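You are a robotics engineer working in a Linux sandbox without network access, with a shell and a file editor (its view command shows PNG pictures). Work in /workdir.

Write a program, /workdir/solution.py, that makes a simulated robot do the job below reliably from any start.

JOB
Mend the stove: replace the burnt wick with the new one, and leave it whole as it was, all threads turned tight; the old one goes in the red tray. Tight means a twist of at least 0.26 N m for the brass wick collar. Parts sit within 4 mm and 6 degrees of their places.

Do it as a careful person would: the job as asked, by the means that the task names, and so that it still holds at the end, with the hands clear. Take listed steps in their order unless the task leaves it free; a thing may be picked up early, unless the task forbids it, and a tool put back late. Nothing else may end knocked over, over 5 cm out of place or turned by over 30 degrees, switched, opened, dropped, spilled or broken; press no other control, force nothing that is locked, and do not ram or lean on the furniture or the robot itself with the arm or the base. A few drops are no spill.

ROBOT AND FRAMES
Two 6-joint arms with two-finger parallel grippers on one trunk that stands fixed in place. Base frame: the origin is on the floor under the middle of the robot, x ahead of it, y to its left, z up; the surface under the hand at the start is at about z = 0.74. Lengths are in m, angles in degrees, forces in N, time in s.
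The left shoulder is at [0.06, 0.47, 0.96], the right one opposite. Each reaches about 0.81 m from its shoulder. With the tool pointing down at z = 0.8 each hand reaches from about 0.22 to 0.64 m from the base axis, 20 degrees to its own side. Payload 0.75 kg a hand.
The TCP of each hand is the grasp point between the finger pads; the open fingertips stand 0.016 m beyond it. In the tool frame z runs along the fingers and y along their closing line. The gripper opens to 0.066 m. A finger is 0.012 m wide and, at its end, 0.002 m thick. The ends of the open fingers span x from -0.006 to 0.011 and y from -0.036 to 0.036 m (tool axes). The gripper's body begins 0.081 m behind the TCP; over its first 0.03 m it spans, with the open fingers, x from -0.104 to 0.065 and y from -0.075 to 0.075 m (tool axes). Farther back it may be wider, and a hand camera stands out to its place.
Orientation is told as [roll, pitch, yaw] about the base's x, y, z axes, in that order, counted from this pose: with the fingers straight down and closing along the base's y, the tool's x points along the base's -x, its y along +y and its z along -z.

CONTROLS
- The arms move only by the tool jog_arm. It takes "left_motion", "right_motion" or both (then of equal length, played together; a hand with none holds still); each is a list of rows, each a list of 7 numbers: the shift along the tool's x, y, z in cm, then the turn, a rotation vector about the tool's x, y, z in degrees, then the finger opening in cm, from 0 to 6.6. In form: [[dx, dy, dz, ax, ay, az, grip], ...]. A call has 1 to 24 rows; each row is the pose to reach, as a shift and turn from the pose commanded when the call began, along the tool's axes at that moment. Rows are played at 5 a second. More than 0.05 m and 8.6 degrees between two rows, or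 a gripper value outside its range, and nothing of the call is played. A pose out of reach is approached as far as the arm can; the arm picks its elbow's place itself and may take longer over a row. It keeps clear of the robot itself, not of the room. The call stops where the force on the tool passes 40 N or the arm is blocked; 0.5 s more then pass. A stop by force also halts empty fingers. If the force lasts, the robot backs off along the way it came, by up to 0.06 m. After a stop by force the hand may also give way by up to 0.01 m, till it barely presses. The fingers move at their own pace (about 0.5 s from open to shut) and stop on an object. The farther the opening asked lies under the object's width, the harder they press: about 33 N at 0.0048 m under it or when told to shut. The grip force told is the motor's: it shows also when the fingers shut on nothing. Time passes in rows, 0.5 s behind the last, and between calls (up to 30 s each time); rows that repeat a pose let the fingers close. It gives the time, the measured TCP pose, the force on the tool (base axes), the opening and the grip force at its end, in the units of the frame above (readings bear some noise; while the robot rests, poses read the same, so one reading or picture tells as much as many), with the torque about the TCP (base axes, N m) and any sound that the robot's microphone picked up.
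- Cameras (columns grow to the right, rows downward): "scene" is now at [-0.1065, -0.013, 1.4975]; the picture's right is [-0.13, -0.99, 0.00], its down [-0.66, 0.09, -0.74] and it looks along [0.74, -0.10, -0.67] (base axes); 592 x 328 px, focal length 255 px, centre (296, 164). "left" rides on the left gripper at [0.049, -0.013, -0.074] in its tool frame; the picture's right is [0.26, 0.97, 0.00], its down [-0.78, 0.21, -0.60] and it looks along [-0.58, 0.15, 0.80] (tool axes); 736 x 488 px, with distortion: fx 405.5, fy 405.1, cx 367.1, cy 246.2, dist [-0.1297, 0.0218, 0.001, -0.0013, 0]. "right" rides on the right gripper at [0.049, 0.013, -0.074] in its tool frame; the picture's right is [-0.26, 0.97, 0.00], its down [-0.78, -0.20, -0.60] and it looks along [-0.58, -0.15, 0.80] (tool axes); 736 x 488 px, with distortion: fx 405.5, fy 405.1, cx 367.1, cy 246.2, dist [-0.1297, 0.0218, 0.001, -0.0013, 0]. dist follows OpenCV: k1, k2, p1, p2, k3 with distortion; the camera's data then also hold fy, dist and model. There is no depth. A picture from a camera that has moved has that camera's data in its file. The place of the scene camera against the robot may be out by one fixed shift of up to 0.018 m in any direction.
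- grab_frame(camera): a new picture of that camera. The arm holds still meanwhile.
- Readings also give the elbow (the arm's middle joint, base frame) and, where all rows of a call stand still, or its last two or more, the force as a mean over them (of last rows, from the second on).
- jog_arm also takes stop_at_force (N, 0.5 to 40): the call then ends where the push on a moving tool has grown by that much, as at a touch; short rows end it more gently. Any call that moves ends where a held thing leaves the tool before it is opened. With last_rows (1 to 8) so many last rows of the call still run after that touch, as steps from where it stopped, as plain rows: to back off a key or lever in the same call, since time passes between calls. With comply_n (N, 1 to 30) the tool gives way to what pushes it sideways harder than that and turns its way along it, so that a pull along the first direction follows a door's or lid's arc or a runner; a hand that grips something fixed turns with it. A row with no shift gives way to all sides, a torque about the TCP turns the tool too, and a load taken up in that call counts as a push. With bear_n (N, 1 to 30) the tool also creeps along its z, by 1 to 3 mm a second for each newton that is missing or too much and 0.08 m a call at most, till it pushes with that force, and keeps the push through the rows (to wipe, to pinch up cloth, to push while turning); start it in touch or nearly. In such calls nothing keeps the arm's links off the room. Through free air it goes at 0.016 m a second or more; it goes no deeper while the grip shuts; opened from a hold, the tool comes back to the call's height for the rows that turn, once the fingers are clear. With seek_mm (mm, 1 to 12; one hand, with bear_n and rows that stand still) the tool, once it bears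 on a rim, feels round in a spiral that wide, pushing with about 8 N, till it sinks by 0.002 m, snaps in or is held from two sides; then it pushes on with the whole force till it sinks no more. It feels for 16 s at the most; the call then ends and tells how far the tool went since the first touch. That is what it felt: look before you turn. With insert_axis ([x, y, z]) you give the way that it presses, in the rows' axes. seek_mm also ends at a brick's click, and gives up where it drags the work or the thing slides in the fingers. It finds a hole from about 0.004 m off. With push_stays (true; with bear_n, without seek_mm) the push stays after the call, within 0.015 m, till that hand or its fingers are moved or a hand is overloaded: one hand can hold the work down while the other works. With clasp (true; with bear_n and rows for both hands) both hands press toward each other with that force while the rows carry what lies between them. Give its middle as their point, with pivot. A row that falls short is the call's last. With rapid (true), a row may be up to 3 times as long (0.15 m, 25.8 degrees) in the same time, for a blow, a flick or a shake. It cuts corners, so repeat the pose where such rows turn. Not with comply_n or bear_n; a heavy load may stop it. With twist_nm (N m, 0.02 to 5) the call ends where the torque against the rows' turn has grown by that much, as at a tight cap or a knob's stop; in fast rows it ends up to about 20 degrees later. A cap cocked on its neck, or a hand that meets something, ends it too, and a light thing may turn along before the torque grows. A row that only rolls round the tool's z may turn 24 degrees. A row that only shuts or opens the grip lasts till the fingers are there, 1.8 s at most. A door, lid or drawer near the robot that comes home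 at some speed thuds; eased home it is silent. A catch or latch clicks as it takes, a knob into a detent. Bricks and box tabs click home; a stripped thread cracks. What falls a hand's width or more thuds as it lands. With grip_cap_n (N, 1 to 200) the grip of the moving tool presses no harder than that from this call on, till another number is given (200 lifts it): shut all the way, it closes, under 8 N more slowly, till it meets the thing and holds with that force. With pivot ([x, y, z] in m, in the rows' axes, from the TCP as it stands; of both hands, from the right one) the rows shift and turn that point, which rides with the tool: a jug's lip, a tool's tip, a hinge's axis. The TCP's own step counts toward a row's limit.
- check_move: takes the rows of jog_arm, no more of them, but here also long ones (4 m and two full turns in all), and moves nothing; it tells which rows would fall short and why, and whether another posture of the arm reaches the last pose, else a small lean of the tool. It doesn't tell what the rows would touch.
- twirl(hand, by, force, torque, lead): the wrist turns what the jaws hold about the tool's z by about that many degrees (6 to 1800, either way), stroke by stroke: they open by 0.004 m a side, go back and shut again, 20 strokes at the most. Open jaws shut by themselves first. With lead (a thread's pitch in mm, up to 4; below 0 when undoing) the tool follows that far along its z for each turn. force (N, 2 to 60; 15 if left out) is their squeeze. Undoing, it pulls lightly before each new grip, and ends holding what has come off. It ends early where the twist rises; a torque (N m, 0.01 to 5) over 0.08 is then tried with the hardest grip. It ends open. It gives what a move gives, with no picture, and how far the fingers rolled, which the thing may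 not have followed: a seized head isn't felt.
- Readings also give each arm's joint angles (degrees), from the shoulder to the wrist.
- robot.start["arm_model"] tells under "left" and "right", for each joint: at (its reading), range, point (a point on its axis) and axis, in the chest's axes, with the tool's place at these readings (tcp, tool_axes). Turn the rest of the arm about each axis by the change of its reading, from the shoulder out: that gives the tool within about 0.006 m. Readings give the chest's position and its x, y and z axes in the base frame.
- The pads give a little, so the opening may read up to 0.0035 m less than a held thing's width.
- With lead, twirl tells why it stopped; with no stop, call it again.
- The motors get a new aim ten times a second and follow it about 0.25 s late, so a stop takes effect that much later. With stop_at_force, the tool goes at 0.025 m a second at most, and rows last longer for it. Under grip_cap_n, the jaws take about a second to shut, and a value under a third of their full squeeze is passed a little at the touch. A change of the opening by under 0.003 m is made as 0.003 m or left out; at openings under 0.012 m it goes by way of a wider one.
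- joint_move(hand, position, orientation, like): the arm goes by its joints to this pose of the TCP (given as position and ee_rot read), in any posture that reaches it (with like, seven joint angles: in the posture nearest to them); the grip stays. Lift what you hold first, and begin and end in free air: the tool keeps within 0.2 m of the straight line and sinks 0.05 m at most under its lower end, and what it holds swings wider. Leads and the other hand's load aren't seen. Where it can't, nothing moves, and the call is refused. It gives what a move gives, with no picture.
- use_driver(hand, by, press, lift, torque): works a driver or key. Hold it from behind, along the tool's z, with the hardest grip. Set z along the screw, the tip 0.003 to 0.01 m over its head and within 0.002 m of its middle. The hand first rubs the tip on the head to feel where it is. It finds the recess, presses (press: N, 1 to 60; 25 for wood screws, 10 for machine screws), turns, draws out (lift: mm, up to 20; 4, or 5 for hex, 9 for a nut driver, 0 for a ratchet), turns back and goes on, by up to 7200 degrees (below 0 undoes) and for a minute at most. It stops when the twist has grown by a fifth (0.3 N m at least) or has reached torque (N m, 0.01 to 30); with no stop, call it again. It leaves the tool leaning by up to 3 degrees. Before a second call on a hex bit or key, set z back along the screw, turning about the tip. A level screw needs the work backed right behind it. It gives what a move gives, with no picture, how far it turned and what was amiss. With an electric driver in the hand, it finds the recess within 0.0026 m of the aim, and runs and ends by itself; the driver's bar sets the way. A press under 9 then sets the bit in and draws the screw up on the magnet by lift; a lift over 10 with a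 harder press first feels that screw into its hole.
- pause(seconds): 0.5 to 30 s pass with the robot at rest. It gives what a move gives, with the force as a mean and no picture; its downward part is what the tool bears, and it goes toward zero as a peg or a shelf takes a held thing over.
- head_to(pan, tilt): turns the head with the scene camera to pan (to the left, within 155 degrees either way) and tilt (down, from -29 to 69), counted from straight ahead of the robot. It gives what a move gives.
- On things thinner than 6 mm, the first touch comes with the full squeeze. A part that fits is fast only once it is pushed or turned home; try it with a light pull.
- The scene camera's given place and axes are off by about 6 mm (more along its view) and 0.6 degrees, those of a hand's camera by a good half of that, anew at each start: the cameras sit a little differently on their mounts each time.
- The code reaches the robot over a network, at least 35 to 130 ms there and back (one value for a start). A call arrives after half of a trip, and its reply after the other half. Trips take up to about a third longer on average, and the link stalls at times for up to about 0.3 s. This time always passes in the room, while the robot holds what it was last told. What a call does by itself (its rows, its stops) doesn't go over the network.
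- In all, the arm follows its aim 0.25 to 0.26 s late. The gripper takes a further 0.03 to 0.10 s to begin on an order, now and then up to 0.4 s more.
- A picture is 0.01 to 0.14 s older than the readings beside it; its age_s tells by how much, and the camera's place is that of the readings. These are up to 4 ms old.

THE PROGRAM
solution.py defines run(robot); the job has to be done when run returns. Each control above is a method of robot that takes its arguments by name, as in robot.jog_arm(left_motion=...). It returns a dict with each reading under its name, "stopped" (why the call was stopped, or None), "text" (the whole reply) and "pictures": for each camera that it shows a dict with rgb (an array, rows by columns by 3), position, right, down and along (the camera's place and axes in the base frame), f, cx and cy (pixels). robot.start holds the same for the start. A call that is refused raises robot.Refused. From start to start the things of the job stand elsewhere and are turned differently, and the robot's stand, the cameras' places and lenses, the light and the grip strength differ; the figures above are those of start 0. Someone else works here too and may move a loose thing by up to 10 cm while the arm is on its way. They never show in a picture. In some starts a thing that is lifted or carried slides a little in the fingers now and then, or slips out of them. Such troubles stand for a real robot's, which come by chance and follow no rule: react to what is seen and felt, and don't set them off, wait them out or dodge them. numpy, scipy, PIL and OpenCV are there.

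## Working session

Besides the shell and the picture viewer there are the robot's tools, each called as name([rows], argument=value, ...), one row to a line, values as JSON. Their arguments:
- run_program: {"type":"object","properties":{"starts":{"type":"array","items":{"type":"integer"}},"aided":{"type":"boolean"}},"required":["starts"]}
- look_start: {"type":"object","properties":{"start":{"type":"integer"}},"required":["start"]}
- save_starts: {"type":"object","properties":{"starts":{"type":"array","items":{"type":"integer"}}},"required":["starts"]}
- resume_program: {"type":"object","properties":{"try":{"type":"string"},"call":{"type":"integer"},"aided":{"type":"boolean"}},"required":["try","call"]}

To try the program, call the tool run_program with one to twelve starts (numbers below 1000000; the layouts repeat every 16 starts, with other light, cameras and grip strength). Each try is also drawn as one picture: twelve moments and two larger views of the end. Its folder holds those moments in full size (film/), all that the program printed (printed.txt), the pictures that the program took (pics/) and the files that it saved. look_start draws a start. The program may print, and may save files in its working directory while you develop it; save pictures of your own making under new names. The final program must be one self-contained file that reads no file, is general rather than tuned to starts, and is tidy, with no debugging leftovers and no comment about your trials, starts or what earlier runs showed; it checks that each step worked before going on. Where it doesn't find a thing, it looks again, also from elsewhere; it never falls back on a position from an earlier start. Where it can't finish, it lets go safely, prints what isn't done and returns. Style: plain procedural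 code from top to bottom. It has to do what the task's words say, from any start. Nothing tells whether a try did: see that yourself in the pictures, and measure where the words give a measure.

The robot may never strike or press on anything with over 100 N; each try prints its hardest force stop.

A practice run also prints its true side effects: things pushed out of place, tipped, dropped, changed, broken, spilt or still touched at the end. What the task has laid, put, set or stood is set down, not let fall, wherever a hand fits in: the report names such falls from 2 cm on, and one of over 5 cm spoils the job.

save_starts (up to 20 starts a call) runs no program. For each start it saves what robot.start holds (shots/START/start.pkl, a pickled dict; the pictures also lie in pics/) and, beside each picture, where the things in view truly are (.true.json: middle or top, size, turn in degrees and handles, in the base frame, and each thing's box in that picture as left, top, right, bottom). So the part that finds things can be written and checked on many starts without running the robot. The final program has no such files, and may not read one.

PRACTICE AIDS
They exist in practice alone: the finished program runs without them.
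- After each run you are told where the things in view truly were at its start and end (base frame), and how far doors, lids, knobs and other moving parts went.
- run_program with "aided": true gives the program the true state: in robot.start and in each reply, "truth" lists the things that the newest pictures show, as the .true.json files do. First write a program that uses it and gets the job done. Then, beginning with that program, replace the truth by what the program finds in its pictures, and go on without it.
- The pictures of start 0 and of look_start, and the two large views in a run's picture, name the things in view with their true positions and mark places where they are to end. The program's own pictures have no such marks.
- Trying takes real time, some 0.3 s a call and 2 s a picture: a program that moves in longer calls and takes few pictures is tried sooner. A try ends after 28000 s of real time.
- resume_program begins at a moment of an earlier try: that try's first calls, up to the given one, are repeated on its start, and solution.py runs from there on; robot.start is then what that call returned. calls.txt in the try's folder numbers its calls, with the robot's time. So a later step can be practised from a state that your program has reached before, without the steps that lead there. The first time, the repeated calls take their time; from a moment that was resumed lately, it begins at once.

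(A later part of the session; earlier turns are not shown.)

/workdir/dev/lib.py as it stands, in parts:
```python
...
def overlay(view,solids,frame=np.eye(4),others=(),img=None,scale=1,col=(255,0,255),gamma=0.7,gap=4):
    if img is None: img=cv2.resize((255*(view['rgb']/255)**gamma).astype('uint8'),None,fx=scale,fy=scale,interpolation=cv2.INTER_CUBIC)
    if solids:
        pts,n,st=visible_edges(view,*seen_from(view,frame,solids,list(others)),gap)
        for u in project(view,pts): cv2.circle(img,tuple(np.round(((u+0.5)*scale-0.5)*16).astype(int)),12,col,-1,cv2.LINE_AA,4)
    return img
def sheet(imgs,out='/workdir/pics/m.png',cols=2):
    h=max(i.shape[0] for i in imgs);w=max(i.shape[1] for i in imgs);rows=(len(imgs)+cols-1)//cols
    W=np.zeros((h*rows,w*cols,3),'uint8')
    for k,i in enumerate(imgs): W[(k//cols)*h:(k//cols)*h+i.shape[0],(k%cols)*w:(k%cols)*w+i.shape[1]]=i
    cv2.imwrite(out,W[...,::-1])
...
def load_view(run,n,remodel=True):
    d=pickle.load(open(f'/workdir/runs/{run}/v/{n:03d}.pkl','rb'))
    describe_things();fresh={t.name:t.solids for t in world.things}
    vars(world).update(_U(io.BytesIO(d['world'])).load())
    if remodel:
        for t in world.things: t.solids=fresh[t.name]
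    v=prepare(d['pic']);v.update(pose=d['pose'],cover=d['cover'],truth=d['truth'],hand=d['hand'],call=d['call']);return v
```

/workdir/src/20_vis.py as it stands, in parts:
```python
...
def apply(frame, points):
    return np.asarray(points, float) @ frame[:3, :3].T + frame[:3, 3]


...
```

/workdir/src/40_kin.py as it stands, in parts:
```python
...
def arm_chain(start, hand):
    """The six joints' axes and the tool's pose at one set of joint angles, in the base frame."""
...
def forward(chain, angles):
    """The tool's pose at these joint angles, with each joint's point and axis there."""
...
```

```bash
cd /workdir; sed -n 52,72p src/60_see.py; echo ------; cat dev/dbg2.py; echo -----; cat dev/mk.sh dev/cut.sh; echo ----; cat dev/sim.py; echo ----; cat dev/lib.py; ls dev runs | head -150
```

```text
    take_turn(arm)
    travel(arm, goal)
    return look(arm)


def seen_from(view, frame, solids, others):
    """Solids at frame, all that may hide them, and the way up, in the camera's frame."""
    camera = inv(view['pose'])
    return moved(camera @ frame, solids), view['cover'] + moved(camera, others), camera[:3, 2]


def locate(view, solids, frame, free, others=(), tries=3):
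    """Fits solids that lie near frame; `free` are twists in the base frame. Gives the fit, with the new frame."""
    camera = inv(view['pose'])
    spins = free[:, 3:] @ camera[:3, :3].T
    twists = np.c_[free[:, :3] @ camera[:3, :3].T + np.cross(camera[:3, 3], spins), spins]
    result = fit(view, *seen_from(view, frame, solids, others), twists, (camera @ frame)[:3, 3], tries)
    result['frame'] = view['pose'] @ result['motion'] @ camera @ frame
    return result


------


# ================= dev hooks
import pickle, time, os, traceback
np.set_printoptions(precision=4,suppress=True,linewidth=200)
def P(*a): open('dbg.txt','a').write(' '.join(str(x) for x in a)+'\n')
DBG=Record(n=0,calls=0,t=0,truth={},depth=0,t0=time.time(),last=None)
TN={'tank':'paraffin stove tank','red tray':'red tray','burnt wick':'burnt wick','new wick':'new wick','wick collar':'collar','flame spreader':'spreader','burner cone':'cone','chimney':'chimney','top plate':'top plate','pan rest':'pan rest'}
def fmt(T): return f"{(T[:3,3]*1000).round(1)} {turn_of(T).round(1)}"
class Spy:
    def __init__(s,r): s.r=r;s.start=r.start;s.Refused=r.Refused
    def __getattr__(s,k):
        def f(**kw):
            r=getattr(s.r,k)(**kw);DBG.calls+=1;DBG.last=r
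            if 'time_s' in r: DBG.t=r['time_s']
            if k=='grab_frame': DBG.truth={x['name']:x for x in r.get('truth') or []}
            ex={a:b for a,b in r.items() if not a.startswith(('left_','right_','chest','head pan','time_s','text','pictures','truth','stopped','taken','stops so')) and 'joints allow' not in a}
            if r.get('stopped') or ex: P('  #',DBG.calls,k,'stopped:',r.get('stopped'),ex);r['stopped']=r.get('stopped') and r['stopped'][:20]
            return r
        return f
def snap(): return pickle.dumps({k:v for k,v in vars(world).items() if k!='robot'})
def save_state(tag):
    os.makedirs('s',exist_ok=True);open(f's/{DBG.calls:03d}_{tag.replace(" ","_")}.pkl','wb').write(snap())
class _U(pickle.Unpickler):
    def find_class(s,m,n): return Record if n=='Record' else super().find_class(m,n)
def load_state(robot,path):
    vars(world).update(_U(open(path,'rb')).load());world.robot=Spy(robot);DBG.calls=int(os.path.basename(path)[:3])
import sys,types
_m=sys.modules.setdefault('recmod',types.ModuleType('recmod'));_m.Record=Record;Record.__module__='recmod'
def keepview(v,name):
    DBG.n+=1;v['id']=DBG.n;os.makedirs('v',exist_ok=True)
    pickle.dump(dict(pic=dict(rgb=v['rgb'].astype('uint8'),f=v['focal'][0],fy=v['focal'][1],cx=v['centre'][0],cy=v['centre'][1],dist=v['dist']),pose=v['pose'],cover=v['cover'],hand=name,truth=DBG.truth,call=DBG.calls,world=snap()),open(f'v/{DBG.n:03d}.pkl','wb'))
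    P('  '*DBG.depth+f'look {DBG.n} {name} call {DBG.calls}');return v
_look=look;_lfh=look_from_head
def look(arm): return keepview(_look(arm),arm.name)
def look_from_head(p,t): return keepview(_lfh(p,t),'scene')
def truth_of(th):
    for n,x in DBG.truth.items():
        if TN.get(th.name,'?') in n and 'centre' in x and 'goal' not in n:
            return f"truth d={((middle_of(th)-x['centre'])*1000).round(0)} tilt {x.get('tilt')} yaw {x.get('yaw')}"
    return ''
def armstat(arm):
    s,t=gap_between(tool_at(arm,arm.aim),tool(arm))
    return f"p={(tool(arm)[:3,3]*1000).round(1)} err={(s*1000).round(1)} {norm(t):.1f}deg F={arm.force} Tz={arm.torque[2]} gap={arm.gap*1000:.1f}"
def short(a): return a.name if isinstance(a,Record) else (str(round(float(a),4)) if isinstance(a,(int,float,np.floating)) else '.')
def hook(name,after=None,enter=True,state=False):
    fn=globals()[name]
    def w(*a,**k):
        head=f"{name}({','.join(short(x) for x in a)}{','+str(k) if k else ''})";c0=DBG.calls
        if state: save_state(name+'_'+'_'.join(short(x) for x in a))
        if enter: P('  '*DBG.depth+head,f'[call {DBG.calls} t {DBG.t:.0f} real {time.time()-DBG.t0:.0f}]')
        DBG.depth+=enter
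        try: r=fn(*a,**k)
        except (Trouble,GiveUp) as e:
            if not getattr(e,'seen',0): P('  '*DBG.depth+'!!',head,e);e.seen=1
            raise
        finally: DBG.depth-=enter
        if after: P('  '*DBG.depth+head,'->',after(r,c0,*a))
        return r
    globals()[name]=w
_locate=locate
def locate(*a,**k):
    r=_locate(*a,**k);DBG.fit=(r,a[2]);return r
def fitstat(th):
    r,f=DBG.fit;c=(0,0,th.height/2)
    return f"sh {r['share']:.2f} n {r['count']:.0f} moved {((apply(r['frame'],c)-apply(f,c))*1000).round(1)} {turn_of(r['frame']@inv(f)).round(1)} at {(th.frame[:3,3]*1000).round(1)} tilt {tilt_of(th.frame):.1f} yaw {bearing(th.frame[:,0])-90:.1f} {truth_of(th)}"
hook('observe',lambda r,c,v,th,*a:f"{r} "+(fitstat(th) if r is not None else ''),False)
hook('observe_held',lambda r,c,v,arm:f"{r} "+fitstat(arm.held),False)
hook('sight_stove',lambda r,c,*a:fitstat(world.tank),False)
hook('search',lambda r,c,v,th,*a:[f"sh {x['share']:.2f} li {x['likeness']:.2f} n {x['count']:.0f} {(x['frame'][:3,3]*1000).round()} tilt {tilt_of(x['frame']):.0f} yaw {bearing(x['frame'][:,0]):.0f}" for x in r[:3]],False)
hook('solve_calibration',lambda r,c,arm,*a:f"miss {r[1]:.2f} off {r[0][0].round(2)} shift {(r[0][1]*1000).round(1)} stove {fmt(r[0][2])} mount {fmt(inv(arm.mount)@r[0][3])}",False)
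hook('calibrate_mount',lambda r,c,arm:fmt(arm.mount),False)
hook('free_spot',lambda r,c,*a:r.frame[:3,3],False)
hook('plan_carry',lambda r,c,*a:r and f"{r[0].name} lean {tilt_of(r[1]@pose(turn=(180,0,0))):.0f}",False)
for _n in('move','travel','settle','roll','set_fingers','press'): hook(_n,lambda r,c,arm,*a:f"{r or ''} calls {DBG.calls-c} {armstat(arm)} q6={arm.angles[5]:.1f}",False)
for _n in('pick_up','set_down','lift_off','wiggle','let_go','put_aside','find','grip_collar','survey'): hook(_n)
for _n in('lower','collar_is_free','inspect'): hook(_n,lambda r,*a:r)
hook('collar_height',lambda r,*a:round(r*1000,2),False)
for _n in('bring','unscrew_collar','run_collar_down','tighten_collar'): hook(_n,state=True)
_ip=in_place
def in_place(part,base):
    r=_ip(part,base)
    if r or (part.on is base and part.known): P('  in_place',part.name,base.name,r,fmt(inv(place_on(part,base))@part.frame))
    return r
_run=run
def run(robot):
    try: _run(Spy(robot))
    except Exception: P(traceback.format_exc());raise
    P('END calls',DBG.calls,'t',DBG.t,'real',round(time.time()-DBG.t0),'cpu',round(time.process_time()))
def load_view_state(robot,path):
    import io
    d=pickle.load(open(path,'rb'));vars(world).update(_U(io.BytesIO(d['world'])).load());world.robot=Spy(robot);DBG.calls=d['call'];DBG.n=int(os.path.basename(path)[:3])
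    for a in world.arms.values():
        if a.name+'_position' in robot.start: take_reading(a,robot.start)
def ty(n):
    return next((f"{x.get('yaw')}/{x['centre']}" for k,x in DBG.truth.items() if n in k and 'centre' in x),None)
-----
#!/bin/bash
cd /workdir; cat src/*.py dev/dbg2.py "$@" > solution.py
#!/bin/bash
# usage: cut.sh run from-pattern to-pattern
awk -v a="$2" -v b="$3" 'index($0,a){f=1} f&&b!=""&&index($0,b)&&!index($0,a){exit} f' /workdir/runs/$1/dbg.txt | sed -e 's/  */ /g' -e 's/\[ /[/g' -e 's/left,//' -e 's/,\.//g' -e 's/ real [0-9]*//' | cut -c1-${4:-190}
----
"""Kinematic dry run: perfect arm, perception stubbed with the true places."""
import sys,pickle,os,glob,json,numpy as np
from scipy.spatial.transform import Rotation
s=int(sys.argv[1]);os.makedirs(f'/tmp/mock/{s}',exist_ok=True);os.chdir(f'/tmp/mock/{s}');os.system('rm -rf *.txt s v')
exec(compile(open('/workdir/solution.py').read(),'solution.py','exec'))
start=pickle.load(open(f'/workdir/shots/{s}/start.pkl','rb'))
T={x['name']:x for x in json.load(open(glob.glob(f'/workdir/shots/{s}/**/*scene*.true.json',recursive=True)[0]))['things']}
class Robot:
    class Refused(Exception): pass
    def __init__(s): s.start=start;s.t=0;s.gap={'left':0.066,'right':0.066};s.rows=0
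    def __getattr__(s,k):
        def f(**kw):
            r=dict(stopped=None,text='',pictures=start['pictures'])
            for h,a in world.arms.items():
                rows=kw.get(h+'_motion');ang=a.aim.copy()
                if rows:
                    s.t+=0.65+0.2*len(rows);R=np.array([[0]*7]+rows)
                    assert len(rows)<=24
                    for x,y in zip(R,R[1:]):
                        d=(Rotation.from_rotvec(x[3:6],degrees=True).inv()*Rotation.from_rotvec(y[3:6],degrees=True)).magnitude()*57.3
                        assert norm(x[:3]-y[:3])<5 and d<(24 if not y[:5].any() else 8.6),(x,y)
                    if not R[:,:5].any() and R[:,5].any(): ang[5]-=a.side*R[-1,5]
                    s.gap[h]=a.opening/100 if a.opening else DBG.width
                    if a.held and DBG.floor is not None and tool_at(a,ang)[2,3]<DBG.floor: ang=angles_for(a,raised(tool_at(a,ang),DBG.floor-tool_at(a,ang)[2,3]),ang)
                F=forward(a.chain,ang)[0];q=np.zeros(7);q[a.chain['real']]=ang
                r.update({h+'_position':F[:3,3],h+'_ee_rot':Rotation.from_matrix(F[:3,:3]@DOWN).as_euler('xyz',degrees=True),h+'_joint angles':q,h+'_finger_gap':s.gap[h],h+'_force':[0,0,0],h+'_ft_torque':[0,0,0.5*(a.push>11)]})
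            r['time_s']=s.t
            if 'twist_nm' in kw and (kw['twist_nm']>0.2 or DBG.strokes>7): r['stopped']='twist'
            return r
        return f
DBG.floor=None;DBG.strokes=0
def survey():
    for a in world.arms.values(): go_to_rest(a)
    for th,n in((world.tank,'stove chimney'),(world.tray,'stove scrap'),(world.new_wick,'new wick')):
        shift_pile(th,pose([*T[n].get('centre',T[n].get('top'))[:2],0.74]));th.known=True
def look(arm): DBG.n+=1;return dict(pose=tool(arm)@arm.mount)
def calibrate_mount(arm): look_at(arm,free_spot(0.1,[arm],(0.45,arm.side*0.3)).frame[:3,3],0.22)
def sight_stove(view,first): return world.tank.frame
def observe(*a): return True
def observe_held(*a): return True
_take=take
def take(arm,part):
    DBG.width=part.width;_take(arm,part)
_gc=grip_collar
def grip_collar(arm,w):
    _gc(arm,w);DBG.strokes+=1;h=np.clip(collar_height()-np.sign(w)*0.0018,0,0.006)-collar_height();arm.grip=raised(arm.grip,-h)
_lower=lower
def lower(arm,goal,entry):
    DBG.floor=(goal@arm.grip)[2,3];r=_lower(arm,goal,entry);DBG.floor=None;return r
run(Robot());print(s,'t',round(DBG.t),'calls',DBG.calls,'looks',DBG.n,'cpu',round(time.process_time()),[l.strip().split('->')[1] for l in open('dbg.txt') if 'plan_carry' in l and 'wick' in l])
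----
import glob,pickle,time,sys,json
for _f in sorted(glob.glob('/workdir/src/[1-8]*.py')): exec(compile(open(_f).read(),_f,'exec'))
np.set_printoptions(precision=4,suppress=True,linewidth=170)
def overlay(view,solids,frame=np.eye(4),others=(),img=None,scale=1,col=(255,0,255),gamma=0.7,gap=4):
    if img is None: img=cv2.resize((255*(view['rgb']/255)**gamma).astype('uint8'),None,fx=scale,fy=scale,interpolation=cv2.INTER_CUBIC)
    if solids:
        pts,n,st=visible_edges(view,*seen_from(view,frame,solids,list(others)),gap)
        for u in project(view,pts): cv2.circle(img,tuple(np.round(((u+0.5)*scale-0.5)*16).astype(int)),12,col,-1,cv2.LINE_AA,4)
    return img
def sheet(imgs,out='/workdir/pics/m.png',cols=2):
    h=max(i.shape[0] for i in imgs);w=max(i.shape[1] for i in imgs);rows=(len(imgs)+cols-1)//cols
    W=np.zeros((h*rows,w*cols,3),'uint8')
    for k,i in enumerate(imgs): W[(k//cols)*h:(k//cols)*h+i.shape[0],(k%cols)*w:(k%cols)*w+i.shape[1]]=i
    cv2.imwrite(out,W[...,::-1])
def fmt(T): return f"{(T[:3,3]*1000).round(1)} {turn_of(T).round(1)}"
import io,types
class _U(pickle.Unpickler):
    def find_class(s,m,n): return Record if n=='Record' else super().find_class(m,n)
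def load_view(run,n,remodel=True):
    d=pickle.load(open(f'/workdir/runs/{run}/v/{n:03d}.pkl','rb'))
    describe_things();fresh={t.name:t.solids for t in world.things}
    vars(world).update(_U(io.BytesIO(d['world'])).load())
    if remodel:
        for t in world.things: t.solids=fresh[t.name]
    v=prepare(d['pic']);v.update(pose=d['pose'],cover=d['cover'],truth=d['truth'],hand=d['hand'],call=d['call']);return v
dev:
base.py
ctl.py
cut.sh
dbg.py
dbg2.py
e10.py
e11.py
e2.py
e3.py
e4.py
e5.py
e6.py
e7.py
e8.py
e9.py
fing.py
fing2.py
g1.pkl
geo.py
head.py
k1.pkl
kin.py
lib.py
mk.sh
mock.py
mont.py
mounts.pkl
parts.py
show.py
sim.py
t1.py
t10.py
t11.py
t12.py
t2.py
t20.py
t21.py
t22.py
t23.py
t24.py
t25.py
t26.py
t3.py
t30.py
t31.py
t32.py
t33.py
t34.py
t35.py
t36.py
t37.py
t4.py
t5.py
t6.py
t7.py
t8.py
t9.py
tools.py
vis.py
x1.py
x2.py

runs:
002_start4
003_start0
004_start4
005_start1
005_start2
005_start5
005_start7
006_start1
006_start5
007_start0
008_start0
009_start0
010_start0
011_start0
012_start0
013_start0
014_start0
015_start0
016_start0
017_start0
017_start1
017_start15
017_start7
018_start1
019_start10
019_start11
019_start12
019_start13
019_start15
019_start2
019_start3
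019_start4
019_start5
019_start6
019_start8
019_start9
020_start10
020_start3
020_start4
020_start9
```

```bash
cd /workdir; for s in 2 3 4 5 6 8 9 10 11 12 13 15; do echo "== $s"; ls runs/019_start$s | tr '\n' ' '; echo; cat runs/019_start$s/printed.txt | cut -c1-150 | head -8; done; for r in 017_start0 017_start1 017_start15 017_start7 018_start1; do echo "== $r"; head -5 runs/$r/printed.txt | cut -c1-150; done
```

```text
== 2
calls.txt dbg.txt film film.png pics printed.txt s solution.py v 
Trying again: the burner cone does not come up.
Trying again: the burner cone slipped out of the fingers.
Stopped: the burner cone cannot be brought to its place from where it is.
Not done: taking the stove apart, putting the burnt wick in the red tray, fitting the new wick, screwing the collar tight, putting the stove together.
== 3
calls.txt dbg.txt film film.png pics printed.txt s solution.py v 
Trying again: the left hand cannot reach [ 0.54  -0.013  0.781].
Trying again: the burnt wick cannot be set on the red tray with this grip.
The stove is mended.
== 4
calls.txt dbg.txt film film.png pics printed.txt s solution.py v 
Trying again: the burnt wick is not where it was.
Trying again: the burnt wick cannot be set on the red tray with this grip.
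Trying again: the right hand cannot reach [ 0.605 -0.054  0.788].
Trying again: the burnt wick cannot be set on the red tray with this grip.
Trying again: the burnt wick cannot be set on the red tray with this grip.
Trying again: the wick collar does not go down on the tank.
The stove is mended.
== 5
calls.txt dbg.txt film film.png pics printed.txt s solution.py v 
Trying again: the red tray is not where it was.
Stopped: the burnt wick cannot be brought to its place from where it is.
Not done: putting the burnt wick in the red tray, fitting the new wick, screwing the collar tight, putting the stove together.
== 6
calls.txt dbg.txt film film.png pics printed.txt s solution.py v 
Trying again: the burnt wick cannot be set on the red tray with this grip.
Trying again: the burnt wick cannot be set on the red tray with this grip.
Trying again: the burnt wick cannot be set on the red tray with this grip.
Trying again: the burnt wick cannot be set on the red tray with this grip.
Trying again: the burnt wick cannot be set on the red tray with this grip.
Trying again: the burnt wick cannot be set on the red tray with this grip.
Trying again: the burnt wick cannot be set on the red tray with this grip.
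Trying again: the burnt wick cannot be set on the red tray with this grip.
== 8
calls.txt dbg.txt film film.png pics printed.txt s solution.py v 
The stove is mended.
== 9
calls.txt dbg.txt film film.png pics printed.txt s solution.py v 
Trying again: the fingers did not close on the burner cone as they should.
Trying again: the burner cone does not go down on the tank.
Trying again: the burner cone slipped out of the fingers.
Trying again: the top plate slipped out of the fingers.
The stove is mended.
== 10
calls.txt dbg.txt film film.png pics printed.txt s solution.py v 
The stove is mended.
== 11
calls.txt dbg.txt film film.png pics printed.txt s solution.py v 
The stove is mended.
== 12
calls.txt dbg.txt film film.png pics printed.txt s solution.py v 
Trying again: the top plate slipped out of the fingers.
Stopped: the top plate is nowhere to be found.
Not done: taking the stove apart, putting the burnt wick in the red tray, fitting the new wick, screwing the collar tight, putting the stove together.
== 13
calls.txt dbg.txt film film.png pics printed.txt s solution.py v 
The stove is mended.
== 15
calls.txt dbg.txt film film.png pics printed.txt s solution.py v 
Trying again: the top plate slipped out of the fingers.
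Stopped: the top plate cannot be brought to its place from where it is.
Not done: taking the stove apart, putting the burnt wick in the red tray, fitting the new wick, screwing the collar tight, putting the stove together.
== 017_start0
Trying again: the pan rest is not where it was.
Trying again: the pan rest is not where it was.
Trying again: the pan rest is not where it was.
Trying again: the pan rest is not where it was.
Trying again: the pan rest did not stay where it was set.
== 017_start1
== 017_start15
Trying again: the pan rest is not where it was.
Trying again: the pan rest is not where it was.
Trying again: the pan rest is not where it was.
Trying again: the pan rest is not where it was.
Trying again: the pan rest is not where it was.
== 017_start7
Trying again: the pan rest is not where it was.
Trying again: the pan rest is not where it was.
Trying again: the pan rest is not where it was.
Trying again: the pan rest is not where it was.
Trying again: the pan rest is not where it was.
== 018_start1
```

```bash
cd /workdir; bash dev/cut.sh 019_start9 'bring(burner cone,table' 'bring(wick collar,table' 170 | head -90
```

```text
bring(burner cone,table) [call 72 t 154]
 plan_carry(burner cone,table) -> left lean 15
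 pick_up(burner cone) [call 72 t 154]
 travel(.) -> calls 1 p=[551.4 198.5 913.9] err=[0. -2.3 -1.6] 0.5deg F=[3.3 -1.3 0.2] Tz=-0.03 gap=65.8 q6=2.6
 look 17 left call 74
 observe(.,tank) -> True sh 0.67 n 143 moved [0.8 -1.8 1.8] [-0. -0.2 0. ] at [550.6 200. 741.4] tilt 0.2 yaw -89.2 truth d=[11. -1. -26.] tilt 0 yaw -90.0
 observe(.,burner cone) -> True sh 0.60 n 96 moved [0.1 -0.2 -0.2] [-0.3 -0.1 0. ] at [550.5 199.5 804.2] tilt 0.4 yaw -89.2 truth d=[0. -0. 1.] tilt 0 yaw -90.0
 move(.) -> calls 1 p=[553.5 197.9 879.7] err=[0.8 -0.7 -2.3] 0.1deg F=[-0.6 0.7 -1. ] Tz=0.05 gap=65.8 q6=2.8
 settle(0.0013) -> calls 5 p=[551.3 199.6 882.9] err=[-1.3 0.9 0.9] 0.2deg F=[-1.5 0.2 -0.8] Tz=0.01 gap=65.8 q6=2.8
 set_fingers(0.0,20.0) -> calls 1 p=[552.6 198.9 884. ] err=[-0.1 0.2 2. ] 0.2deg F=[1.5 -1.6 -0.2] Tz=0.03 gap=57.2 q6=2.8
 lift_off(left) [call 81 t 173]
 move(.,{'step': 0.007}) -> calls 1 p=[550.6 199.3 977.4] err=[-2. 0.7 -4.1] 0.8deg F=[-0.2 0.2 -2.7] Tz=-0.01 gap=57.2 q6=2.9
 settle(0.005) -> calls 1 p=[552.7 199.1 981.7] err=[-0. 0.4 0.2] 0.2deg F=[-1. 0.7 -1.8] Tz=0.01 gap=57.2 q6=2.9
 set_down(table) [call 83 t 180]
 travel(.) -> calls 1 p=[465.3 382.7 841.7] err=[2.6 2.8 2.4] 0.7deg F=[0.2 0.8 -1. ] Tz=-0.02 gap=57.2 q6=3.2
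 look 18 left call 85
 observe_held(.,left) -> True sh 0.65 n 109 moved [0.5 -1.1 0.8] [-0. 1. 0.1] at [463.1 382. 762.7] tilt 0.5 yaw -72.5 truth d=[-1. 1. 2.] tilt 1 yaw -73.0
 lower(.,0.0) [call 85 t 184]
 move(.) -> calls 1 p=[463.9 380.3 827.5] err=[2.4 -0.8 2.9] 0.7deg F=[1.4 -1.1 -1.8] Tz=0.04 gap=57.2 q6=3.0
 settle(0.002) -> calls 1 p=[461.5 381.3 824.5] err=[-0. 0.2 -0.1] 0.2deg F=[0. 0.5 -1.5] Tz=0.0 gap=57.2 q6=3.3
 move(.,{'step': 0.004}) -> calls 1 p=[464. 381.2 819.5] err=[2.5 0.1 4.9] 0.7deg F=[0.6 -0.5 1.5] Tz=-0.03 gap=56.9 q6=3.5
 lower(.,0.0) -> True
 let_go(left) [call 88 t 190]
 press(0.0) -> calls 1 p=[464. 381.2 819.5] err=[-0.1 -0. -0. ] 0.0deg F=[-0.9 0.9 0.2] Tz=0.02 gap=56.9 q6=3.5
 set_fingers(6.6) -> calls 1 p=[465.2 380.6 820.1] err=[1.2 -0.6 0.6] 0.4deg F=[-0.1 -0.9 -0.3] Tz=0.04 gap=66.0 q6=3.5
 move(.) -> calls 1 p=[461.6 381. 852.2] err=[0.1 -0.1 -1.5] 0.3deg F=[2.6 -0.4 0.1] Tz=0.02 gap=66.0 q6=3.3
 look 19 left call 92
 observe(.,burner cone) -> True sh 0.70 n 94 moved [3.3 -0.1 1.6] [-0.5 0.2 -0. ] at [463.1 380. 741.1] tilt 0.6 yaw -73.1 truth d=[1. 0. 1.] tilt 0 yaw -72.0
 in_place burner cone table True [3.1 -0.5 1.6] [-0.5 0.3 16.9]
bring(flame spreader,table) [call 92 t 195]
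 plan_carry(flame spreader,table) -> left lean 10
 pick_up(flame spreader) [call 92 t 195]
 travel(.) -> calls 1 p=[551.9 198.8 914. ] err=[-0.7 0.2 -1.9] 0.1deg F=[1.7 -0.7 -0.3] Tz=0.05 gap=61.9 q6=3.0
 look 20 left call 94
 observe(.,tank) -> True sh 0.76 n 222 moved [0.2 -0.6 1. ] [-0.3 -0.4 -0. ] at [551. 199.2 740.5] tilt 0.5 yaw -89.3 truth d=[12. -2. -27.] tilt 0 yaw -90.0
 observe(.,flame spreader) -> True sh 0.89 n 86 moved [-0.2 0.2 0.2] [0.3 0.3 0. ] at [550. 200. 841.] tilt 0.1 yaw -89.3 truth d=[0. 0. 1.] tilt 0 yaw -90.0
 move(.) -> calls 1 p=[552.7 199. 879. ] err=[0.2 0.4 -1.3] 0.1deg F=[2.2 -1.3 0.8] Tz=0.0 gap=61.9 q6=2.9
 settle(0.0013) -> calls 1 p=[552.7 198.5 879.3] err=[0.2 -0.1 -1. ] 0.1deg F=[2.3 -1.1 0. ] Tz=0.01 gap=61.9 q6=2.8
 set_fingers(0.0,200.0) -> calls 1 p=[552.3 198.6 879.4] err=[-0.3 0.1 -0.8] 0.1deg F=[-0.5 0.1 1. ] Tz=-0.03 gap=43.4 q6=2.8
 lift_off(left) [call 97 t 206]
 move(.,{'step': 0.007}) -> calls 1 p=[552.8 198.2 917.8] err=[0.2 -0.4 -2.4] 0.2deg F=[1.5 -0.4 0.3] Tz=-0.04 gap=43.4 q6=2.8
 settle(0.005) -> calls 0 p=[552.8 198.2 917.8] err=[0.2 -0.4 -2.4] 0.2deg F=[1.5 -0.4 0.3] Tz=-0.04 gap=43.4 q6=2.8
 set_down(table) [call 98 t 208]
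 travel(.) -> calls 1 p=[392.4 288.8 796.7] err=[0. -0.3 -1.2] 0.5deg F=[0.9 -0.4 -0.6] Tz=-0.05 gap=43.4 q6=2.7
 look 21 left call 100
 observe_held(.,left) -> True sh 0.89 n 82 moved [-0.7 -0.6 0.2] [0.3 -0.5 0.2] at [389.5 289.7 758.5] tilt 0.7 yaw -89.1 truth d=[0. 2. 0.] tilt 1 yaw -91.0
 lower(.,0.0) [call 100 t 213]
 move(.) -> calls 1 p=[392.3 290.6 782.6] err=[-0.9 0.8 -1.1] 0.3deg F=[0.6 -0.4 -1.3] Tz=0.0 gap=43.4 q6=0.9
 settle(0.002) -> calls 0 p=[392.3 290.6 782.6] err=[-0.9 0.8 -1.1] 0.3deg F=[0.6 -0.4 -1.3] Tz=0.0 gap=43.4 q6=0.9
 move(.,{'step': 0.004}) -> calls 1 p=[396.1 288.6 779.2] err=[3. -1.2 5.5] 0.9deg F=[-0.9 0.4 7.1] Tz=-0.01 gap=43.4 q6=1.0
 lower(.,0.0) -> True
 let_go(left) [call 102 t 217]
 press(0.0) -> calls 1 p=[396.3 288.3 779.3] err=[0.2 -0.3 0.1] 0.1deg F=[-1. 0.2 5. ] Tz=0.03 gap=43.4 q6=0.9
 set_fingers(6.2) -> calls 1 p=[396.4 288.4 779.3] err=[0.3 -0.2 0.1] 0.1deg F=[-0.1 0.7 -0.3] Tz=0.0 gap=62.4 q6=0.9
 move(.) -> calls 1 p=[391.8 290.2 810.9] err=[-1.4 0.4 -1.8] 0.4deg F=[-0.4 1.2 -1. ] Tz=0.0 gap=62.4 q6=1.6
 look 22 left call 106
 observe(.,flame spreader) -> True sh 0.82 n 80 moved [2.4 -1. 1.3] [0.3 -0.3 -0. ] at [392.5 289.5 740.9] tilt 0.4 yaw -88.9 truth d=[0. 1. 1.] tilt 0 yaw -91.0
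 in_place flame spreader table True [2.5 -0.9 1.3] [0.3 -0.3 1.1]
unscrew_collar(left) [call 106 t 222]
 grip_collar(-160.0) [call 106 t 222]
 travel(.) -> calls 1 p=[550.1 200.3 877.3] err=[-0.2 0.5 -4.2] 0.5deg F=[4. -1.5 0.4] Tz=0.02 gap=62.4 q6=2.6
 look 23 left call 108
 observe(.,tank) -> True sh 0.60 n 271 moved [0.1 -0.3 0.2] [-0.6 -0.1 0. ] at [551.1 198.7 739.8] tilt 0.6 yaw -89.2 truth d=[12. -2. -28.] tilt 0 yaw -90.0
 observe(.,wick collar) -> True sh 0.82 n 155 moved [-0. 0.2 -0.2] [0.6 0.2 0. ] at [550.9 199.7 803.5] tilt 0.2 yaw -89.2 truth d=[1. -0. 0.] tilt 0 yaw -90.0
 move(.) -> calls 1 p=[550. 200.7 845.2] err=[-1. 1. -0.3] 0.3deg F=[-0.4 0. 0.2] Tz=0.0 gap=62.4 q6=2.6
 roll(-162.7879) -> calls 1 p=[551.1 199.9 846.5] err=[0.3 0.1 0.9] 0.3deg F=[-1.1 -0.1 -0.3] Tz=0.07 gap=62.4 q6=-159.8
 look 24 left call 111
 observe(.,tank) -> True sh 0.58 n 299 moved [0.6 2.6 0.4] [-0.4 -0.6 0.8] at [552. 201.1 739.9] tilt 0.7 yaw -88.5 truth d=[13. 0. -28.] tilt 0 yaw -90.0
 observe(.,wick collar) -> True sh 0.78 n 183 moved [0. 0.1 0.1] [0.4 -0.1 -0. ] at [551.4 201.8 803.8] tilt 0.7 yaw -88.5 truth d=[1. 2. 0.] tilt 0 yaw -90.0
 move(.) -> calls 1 p=[549.8 201.8 843.5] err=[-1.1 0. -2.3] 0.3deg F=[-0.1 0.5 0.2] Tz=-0.03 gap=62.4 q6=-160.0
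 settle(0.001) -> calls 4 p=[551. 201.9 846.5] err=[0.1 0.1 0.7] 0.1deg F=[-1.7 1. -0.6] Tz=0.03 gap=62.4 q6=-160.2
 set_fingers(0.0,200.0) -> calls 1 p=[550.8 201. 846.7] err=[-0.1 -0.8 1. ] 0.2deg F=[-0.4 0.6 -0.3] Tz=-0.11 gap=46.3 q6=-160.2
 collar_height() -> -0.13
 press(10.0) -> calls 1 p=[550.8 201.1 846.7] err=[-0.2 -0.6 1. ] 0.4deg F=[-2.4 0.8 3.5] Tz=0.03 gap=46.3 q6=-160.2
 roll(18.0,{'step': 3}) -> calls 1 p=[550.9 201. 846.5] err=[0. -0.7 0.7] 0.4deg F=[1.4 -0.7 8.1] Tz=-0.1 gap=46.3 q6=-142.5
 press(0.0) -> calls 1 p=[550.6 200.9 846.8] err=[-0.3 -0.8 1.1] 0.4deg F=[-5.7 3. -0.4] Tz=-0.04 gap=46.3 q6=-142.5
 roll(302.1698,{'step': 15}) -> calls 1 p=[551.1 201. 848.4] err=[0.1 -0.9 2.6] 0.6deg F=[-2. 0.8 0.1] Tz=-0.09 gap=46.3 q6=159.5
 grip_collar(-160.0) [call 121 t 252]
 let_go(left) [call 121 t 252]
 press(0.0) -> calls 1 p=[551.1 200.9 848.4] err=[-0. -0. -0.] 0.0deg F=[-3.3 1.8 0.7] Tz=0.0 gap=46.3 q6=159.5
 set_fingers(6.4) -> calls 1 p=[551.1 200.9 848.2] err=[0.1 -0.1 -0.1] 0.0deg F=[-2.6 1.7 -0.1] Tz=0.06 gap=64.5 q6=159.5
 roll(-319.5187) -> calls 1 p=[552.4 200.6 848.7] err=[1.3 -0.4 0.3] 0.4deg F=[3.4 -1.9 -0.3] Tz=0.01 gap=64.5 q6=-159.8
 look 25 left call 125
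 observe(.,tank) -> True sh 0.48 n 247 moved [-0.9 1. 0.6] [-0.1 -0.8 -0.1] at [551.5 202.1 740.1] tilt 0.8 yaw -88.5 truth d=[12. 1. -27.] tilt 0 yaw -90.0
 observe(.,wick collar) -> True sh 0.81 n 199 moved [0.1 0.1 -0.1] [0.3 -0.2 0. ] at [551.3 202. 805.6] tilt 0.7 yaw -128.8 truth d=[1. 2. 0.] tilt 0 yaw -131.0
 move(.) -> calls 1 p=[548.5 202.8 843.9] err=[-1.5 0.6 -3.7] 0.6deg F=[-3.5 1.6 -1. ] Tz=0.03 gap=64.5 q6=-159.9
 settle(0.001) -> calls 5 p=[551.4 201.7 849.5] err=[1.4 -0.5 2. ] 0.4deg F=[1.7 -1.5 0. ] Tz=-0.02 gap=64.5 q6=-160.1
 set_fingers(0.0,200.0) -> calls 1 p=[551.2 201.2 849.7] err=[1.2 -1.1 2.1] 0.5deg F=[-0.1 0.2 0.5] Tz=0.07 gap=46.5 q6=-160.1
 collar_height() -> 1.44
 roll(320.0606,{'step': 15}) -> calls 1 p=[551.2 200.7 851.3] err=[1.2 -1.5 3.7] 0.9deg F=[5.1 -2.5 3.7] Tz=-0.11 gap=46.5 q6=159.4
```

```bash
cd /workdir; for s in 2 9 12 15; do echo "=== $s"; grep -n -A9 'slipped' runs/019_start$s/dbg.txt | sed -e 's/  */ /g' -e 's/\[ /[/g' | cut -c1-200 | head -28; done; grep -h "observe_held" runs/019_start*/dbg.txt | awk '{print $3}' | sort | uniq -c
```

```text
=== 2
140: !! travel(left,.) the burner cone slipped out of the fingers
141- find(burner cone) [call 80 t 180 real 267]
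142- inspect(burner cone,.,0.16,0.32) [call 80 t 180 real 267]
143- travel(left,.) -> calls 1 p=[322.3 410.3 959.1] err=[0.1 0.8 -0.8] 0.1deg F=[0.7 -0.2 -0.6] Tz=0.0 gap=65.9 q6=9.9
144- look 18 left call 82
145- search(.,burner cone,.,0.16) -> []
146- inspect(burner cone,.,0.16,0.32) -> False
147- travel(left,.) -> calls 1 p=[357.8 498.6 1047.3] err=[-2.3 -1.4 -2.6] 0.5deg F=[-0.1 -1.3 -1.8] Tz=0.03 gap=65.9 q6=-4.0
148- look 19 scene call 85
149- search(.,burner cone,.,0.75) -> ['sh 0.40 li 0.56 n 13 [322. 695. 739.] tilt 0 yaw 0']
=== 9
607: !! travel(left,.) the burner cone slipped out of the fingers
608- find(burner cone) [call 414 t 857 real 1183]
609- inspect(burner cone,.,0.16,0.32) [call 414 t 857 real 1183]
610- travel(left,.) -> calls 1 p=[316.6 158.1 958.2] err=[-0.5 0.3 -2. ] 0.4deg F=[-1.1 1.1 -1.3] Tz=-0.1 gap=65.8 q6=7.2
611- look 63 left call 416
612- search(.,burner cone,.,0.16) -> ['sh 0.64 li 0.85 n 49 [387. 41. 741.] tilt 0 yaw -0', 'sh 0.64 li 0.82 n 49 [387. 42. 741.] tilt 0 yaw 0']
613- inspect(burner cone,.,0.16,0.32) -> True
614- plan_carry(burner cone,tank) -> left lean 15
615- pick_up(left,burner cone,.) [call 416 t 860 real 1190]
616- travel(left,.) -> calls 1 p=[390.5 39.2 852.1] err=[1.1 0.1 -1.4] 0.3deg F=[0.8 0. 0.1] Tz=0.0 gap=65.8 q6=2.3
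--
693: !! travel(left,.) the top plate slipped out of the fingers
694- find(top plate) [call 467 t 968 real 1345]
695- inspect(top plate,.,0.16,0.32) [call 467 t 968 real 1345]
696- travel(left,.) -> calls 1 p=[522. 516.7 927.6] err=[0.9 0.2 -1.4] 0.1deg F=[1.5 0. -0.1] Tz=0.03 gap=65.8 q6=7.2
697- look 71 left call 469
698- search(.,top plate,.,0.16) -> ['sh 0.68 li 0.29 n 108 [627. 631. 740.] tilt 0 yaw -0', 'sh 0.68 li 0.25 n 108 [628. 632. 740.] tilt 0 yaw 0', 'sh 0.68 li 0.22 n 108 [628. 631. 740.] tilt 0 yaw -0
699- inspect(top plate,.,0.16,0.32) -> True
700- plan_carry(top plate,chimney) -> left lean 0
701- pick_up(left,top plate,.) [call 469 t 973 real 1352]
702- travel(left,.) -> calls 1 p=[551.3 607.3 800. ] err=[-1.1 0.3 -0.6] 0.3deg F=[0.2 -0.6 -0.2] Tz=-0.01 gap=29.6 q6=-86.6
=== 12
83: !! settle(left,0.005) the top plate slipped out of the fingers
84- find(top plate) [call 47 t 109 real 174]
85- inspect(top plate,.,0.16,0.32) [call 47 t 109 real 174]
86- travel(left,.) -> calls 1 p=[413.1 197. 932. ] err=[-1.5 1. -1. ] 0.5deg F=[-0.9 0.7 0.4] Tz=0.0 gap=66.0 q6=0.5
87- look 13 left call 49
88- search(.,top plate,.,0.16) -> []
89- inspect(top plate,.,0.16,0.32) -> False
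90- travel(left,.) -> calls 1 p=[360.8 499.9 1053.4] err=[1. 0. 3.5] 0.3deg F=[1.3 -0.7 0.6] Tz=0.04 gap=66.0 q6=-11.5
91- look 14 scene call 52
92- search(.,top plate,.,0.75) -> []
=== 15
82: !! travel(left,.) the top plate slipped out of the fingers
83- find(top plate) [call 42 t 96 real 157]
84- inspect(top plate,.,0.16,0.32) [call 42 t 96 real 157]
85- travel(left,.) -> calls 1 p=[486. 386.1 932.1] err=[0.2 -0.1 -2. ] 0.3deg F=[1.8 -0.8 0.8] Tz=0.0 gap=65.9 q6=3.5
86- look 12 left call 44
87- search(.,top plate,.,0.16) -> ['sh 0.60 li 0.33 n 101 [627. 457. 760.] tilt 180 yaw 180', 'sh 0.60 li 0.26 n 101 [627. 457. 760.] tilt 180 yaw 180', 'sh 0.53 li 0.23 n 87 [627. 457. 740.] tilt 0 y
88- inspect(top plate,.,0.16,0.32) -> True
89- plan_carry(top plate,table) -> None
90- !! free_spot(0.082,.,.,.) there is no room on the table
91- free_spot(0.082,.,.,.) -> [0.34 -0.1011 0.7404]
      6 False
    127 True
```

```bash
cd /workdir; export OMP_NUM_THREADS=1; cat > /tmp/a.py <<'E'
exec(open('/workdir/dev/lib.py').read())
import os
ims=[]
for run in ('019_start2','019_start12','019_start15'):
    L=open(f'runs/{run}/dbg.txt').read().split('\n')
    k=[i for i,l in enumerate(L) if 'slipped' in l][0]
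    n=[int(l.split()[1]) for l in L[k:] if l.strip().startswith('look ')]
    print(run,n)
    for j in n[:2] if len(n)>1 else n*2:
        v=load_view(run,j);ims.append(cv2.resize(overlay(v,[]),(552,366)))
        print([(a,x.get('centre'),x.get('tilt'),x.get('yaw')) for a,x in v['truth'].items() if 'cone' in a or 'plate' in a])
sheet(ims,cols=2)
E
python3 /tmp/a.py
```

```text
019_start2 [18, 19, 20, 21, 22, 23, 24]
[('burner cone', [0.55, 0.249, 0.844], 0, -89.0), ('stove top plate', [0.619, 0.729, 0.75], 0, -42.0)]
[('burner cone', [0.55, 0.249, 0.844], 0, -89.0), ('stove top plate', [0.619, 0.729, 0.75], 0, -42.0)]
019_start12 [13, 14, 15, 16, 17, 18, 19, 20, 21, 22, 23, 24, 25, 26, 27, 28, 29]
[('burner cone', [0.55, 0.15, 0.844], 0, -90.0), ('stove top plate', [0.548, 0.15, 0.902], 0, -82.0)]
[('burner cone', [0.55, 0.15, 0.844], 0, -90.0), ('stove top plate', [0.548, 0.15, 0.902], 0, -82.0)]
019_start15 [12]
[('burner cone', [0.6, 0.25, 0.844], 0, -90.0), ('stove top plate', [0.628, 0.458, 0.75], 180, 43.0)]
[('burner cone', [0.6, 0.25, 0.844], 0, -90.0), ('stove top plate', [0.628, 0.458, 0.75], 180, 43.0)]
```

```bash
cd /workdir; export OMP_NUM_THREADS=1; mkdir -p old && cp -r src old/src_019 && cp dev/dbg2.py old/dbg2_019.py
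cat > /tmp/a.py <<'E'
exec(open('/workdir/dev/lib.py').read())
st=pickle.load(open('/workdir/shots/0/start.pkl','rb'))
for h in('left','right'):
    c=arm_chain(st,h)
    for q in ([0,0,13,0,0,0],[0,0,103,0,90,0],[0,30,73,0,0,0]):
        F,P,A=forward(c,np.array(q,float))
        print(h,q,'wrist',P[4]-P[1],'elbow',P[2]-P[1],'ax4',A[3],'ax6',A[5],'toolz',F[:3,2],'w',apply(F,(0,0,-0.2))-P[4])
E
python3 /tmp/a.py; grep -h "observe(.,tank) -> [FN]" runs/019_start*/dbg.txt | cut -c1-100 | head -20;  grep -h "observe(.,red tray)" runs/019_start*/dbg.txt | cut -c1-130 | head -40
```

```text
left [0, 0, 13, 0, 0, 0] wrist [ 0.127  -0.      0.5923] elbow [ 0.0595 -0.      0.3   ] ax4 [-0.2249 -0.0001 -0.9744] ax6 [-0.225   0.0001 -0.9744] toolz [ 0.2242 -0.0001  0.9746] w [ 0.      0.0001 -0.0003]
left [0, 0, 103, 0, 90, 0] wrist [ 0.3519 -0.      0.2325] elbow [ 0.0595 -0.      0.3   ] ax4 [-0.9744 -0.0001  0.2249] ax6 [0.225  0.0001 0.9744] toolz [-0.2242 -0.0002 -0.9746] w [-0.      0.0001  0.0003]
left [0, 30, 73, 0, 0, 0] wrist [0.4939 0.     0.1626] elbow [ 0.2015 -0.      0.23  ] ax4 [-0.9744 -0.0001  0.2249] ax6 [-0.9744 -0.      0.225 ] toolz [ 0.9746 -0.     -0.2242] w [-0.0003  0.0001 -0.    ]
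right [0, 0, 13, 0, 0, 0] wrist [ 0.1271 -0.      0.5923] elbow [0.0596 0.     0.3   ] ax4 [0.2249 0.     0.9744] ax6 [ 0.225  -0.      0.9744] toolz [ 0.2242 -0.      0.9745] w [-0.      0.     -0.0002]
right [0, 0, 103, 0, 90, 0] wrist [ 0.3518 -0.0001  0.2325] elbow [0.0596 0.     0.3   ] ax4 [ 0.9744 -0.0001 -0.2249] ax6 [-0.225   0.0001 -0.9744] toolz [-0.2242  0.0001 -0.9745] w [0.     0.     0.0002]
right [0, 30, 73, 0, 0, 0] wrist [ 0.4939 -0.0001  0.1625] elbow [0.2016 0.     0.23  ] ax4 [ 0.9744 -0.0001 -0.2249] ax6 [ 0.9744 -0.0001 -0.225 ] toolz [ 0.9745 -0.0001 -0.2242] w [-0.0002  0.      0.    ]
```

```bash
cd /workdir; grep -h "observe(.,tank" runs/019_start*/dbg.txt | sed 's/.*-> //' | awk '{print $1, ($1=="None"?"":substr($3,1,3))}' | sort | uniq -c;  grep -h "observe(.,red tray" runs/019_start*/dbg.txt | sed 's/.*-> //' | cut -c1-100 | head -30; cat > /tmp/a.py <<'E'
import json,glob
for s in range(16):
    T={x['name']:x for x in json.load(open(glob.glob(f'/workdir/shots/{s}/**/*scene*.true.json',recursive=True)[0]))['things']}
    print(s,[T[n].get('centre',T[n].get('top'))[:2] for n in ('stove chimney','stove scrap','new wick')])
print(T.keys())
E
python3 /tmp/a.py
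```

```text
      1 False 0.2
      3 False 0.3
     15 None 
      6 True 0.3
     22 True 0.4
     89 True 0.5
     80 True 0.6
     37 True 0.7
     16 True 0.8
      1 True 0.9
True sh 0.91 n 50 moved [9.1 3.3 0.8] [-0.  -0.1  1.1] at [531.6  -9.7 741.2] tilt 0.1 yaw -29.4 tru
True sh 0.68 n 118 moved [ 2.7 -1.8  0.4] [ 0.4 -0.1  0. ] at [534.4 -11.4 740.8] tilt 0.4 yaw -29.4
True sh 0.93 n 43 moved [ 1.5  2.1 -1.2] [ 0.  -0.2 -3.8] at [ 583.1 -151.1  738.5] tilt 0.2 yaw -79
True sh 0.49 n 82 moved [ 0.2  0.2 -1.5] [-0.1  0.1 -1.1] at [ 581.7 -153.   738.1] tilt 0.1 yaw -76
True sh 0.81 n 44 moved [-3.4  2.9 -0.5] [-0.  0. -1.] at [375.9  55.4 739.5] tilt 0.0 yaw -90.8 tru
True sh 0.43 n 80 moved [-3.6  3.3 -0.6] [ 0.   0.  -1.1] at [375.7  55.8 739.4] tilt 0.0 yaw -90.9 
True sh 0.88 n 40 moved [-4.1  2.7 -0.5] [0. 0. 1.] at [532.5  -6.9 738.9] tilt 0.0 yaw -55.9 truth 
True sh 0.89 n 45 moved [-4.1  2.3 -0.8] [ 0.  -0.   1.1] at [532.5  -7.3 738.6] tilt 0.0 yaw -55.9 
True sh 0.44 n 89 moved [ 1.7 -2.  -0.5] [ 0.   0.3 -2.7] at [538.2 -11.6 738.8] tilt 0.3 yaw -59.6 
True sh 0.90 n 46 moved [ 1.9  9.1 -2.4] [-0.1 -0.1  2.1] at [604.1 -55.1 738.3] tilt 0.2 yaw -87.4 
True sh 0.85 n 37 moved [ 0.5 -0.4 -2.7] [-0.1 -0.  -0. ] at [604.6 -55.6 738.1] tilt 0.1 yaw -87.4 
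True sh 0.56 n 98 moved [ 1.6  3.7 -2.1] [-0.   0.4 -1.2] at [605.6 -51.4 738.7] tilt 0.4 yaw -88.6 
False sh 0.32 n 14 moved [-15.5  -1.9  -0.6] [-0.   0.   3.1] at [542.8  27.2 740. ] tilt 0.1 yaw -7
True sh 0.96 n 45 moved [-0.1  0.4 -1.6] [ 0.1 -0.1  1.4] at [533.8 -79.9 737.7] tilt 0.2 yaw -56.8 
True sh 0.66 n 107 moved [ 0.9  1.4 -2. ] [-0.2 -0.2  1.3] at [534.7 -78.9 737.3] tilt 0.3 yaw -56.9
True sh 0.86 n 47 moved [-0.9  1.2 -2.1] [0.  0.  3.1] at [547.3  33.1 737.7] tilt 0.1 yaw -23.8 tru
True sh 0.63 n 110 moved [-1.7  0.1 -1.9] [0.1 0.3 3. ] at [546.4  32.  737.9] tilt 0.3 yaw -23.8 tr
True sh 0.66 n 27 moved [ 2.  -1.1 -1.2] [-0.  -0.   0.4] at [578.8  11.6 738.4] tilt 0.0 yaw -90.1 
True sh 0.70 n 125 moved [ 0.9 -0.6 -1.3] [-0.2 -0.1 -0.2] at [577.7  12.2 738.2] tilt 0.2 yaw -90.7
0 [[0.55, 0.15], [0.544, -0.225], [0.382, 0.047]]
1 [[0.55, 0.25], [0.359, -0.046], [0.537, 0.062]]
2 [[0.55, 0.25], [0.533, 0.032], [0.328, 0.069]]
3 [[0.55, 0.2], [0.536, -0.007], [0.313, 0.023]]
4 [[0.55, 0.3], [0.604, -0.051], [0.459, 0.044]]
5 [[0.55, 0.3], [0.547, 0.028], [0.387, 0.225]]
6 [[0.55, 0.2], [0.536, -0.078], [0.599, 0.053]]
7 [[0.55, 0.25], [0.575, -0.007], [0.387, 0.021]]
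8 [[0.55, 0.3], [0.552, 0.035], [0.348, 0.071]]
9 [[0.55, 0.2], [0.581, 0.015], [0.398, 0.026]]
10 [[0.55, 0.25], [0.527, -0.009], [0.398, -0.048]]
11 [[0.55, 0.2], [0.583, -0.153], [0.413, -0.036]]
12 [[0.55, 0.15], [0.373, -0.14], [0.529, -0.108]]
13 [[0.55, 0.25], [0.377, 0.055], [0.582, 0.096]]
14 [[0.55, 0.3], [0.351, 0.054], [0.506, 0.081]]
15 [[0.6, 0.25], [0.388, 0.103], [0.612, 0.061]]
dict_keys(['new wick', 'flame spreader', 'burner cone', 'stove chimney', 'stove top plate', 'iron pan rest', 'stove scrap', 'red tray', 'paraffin stove tank'])
```

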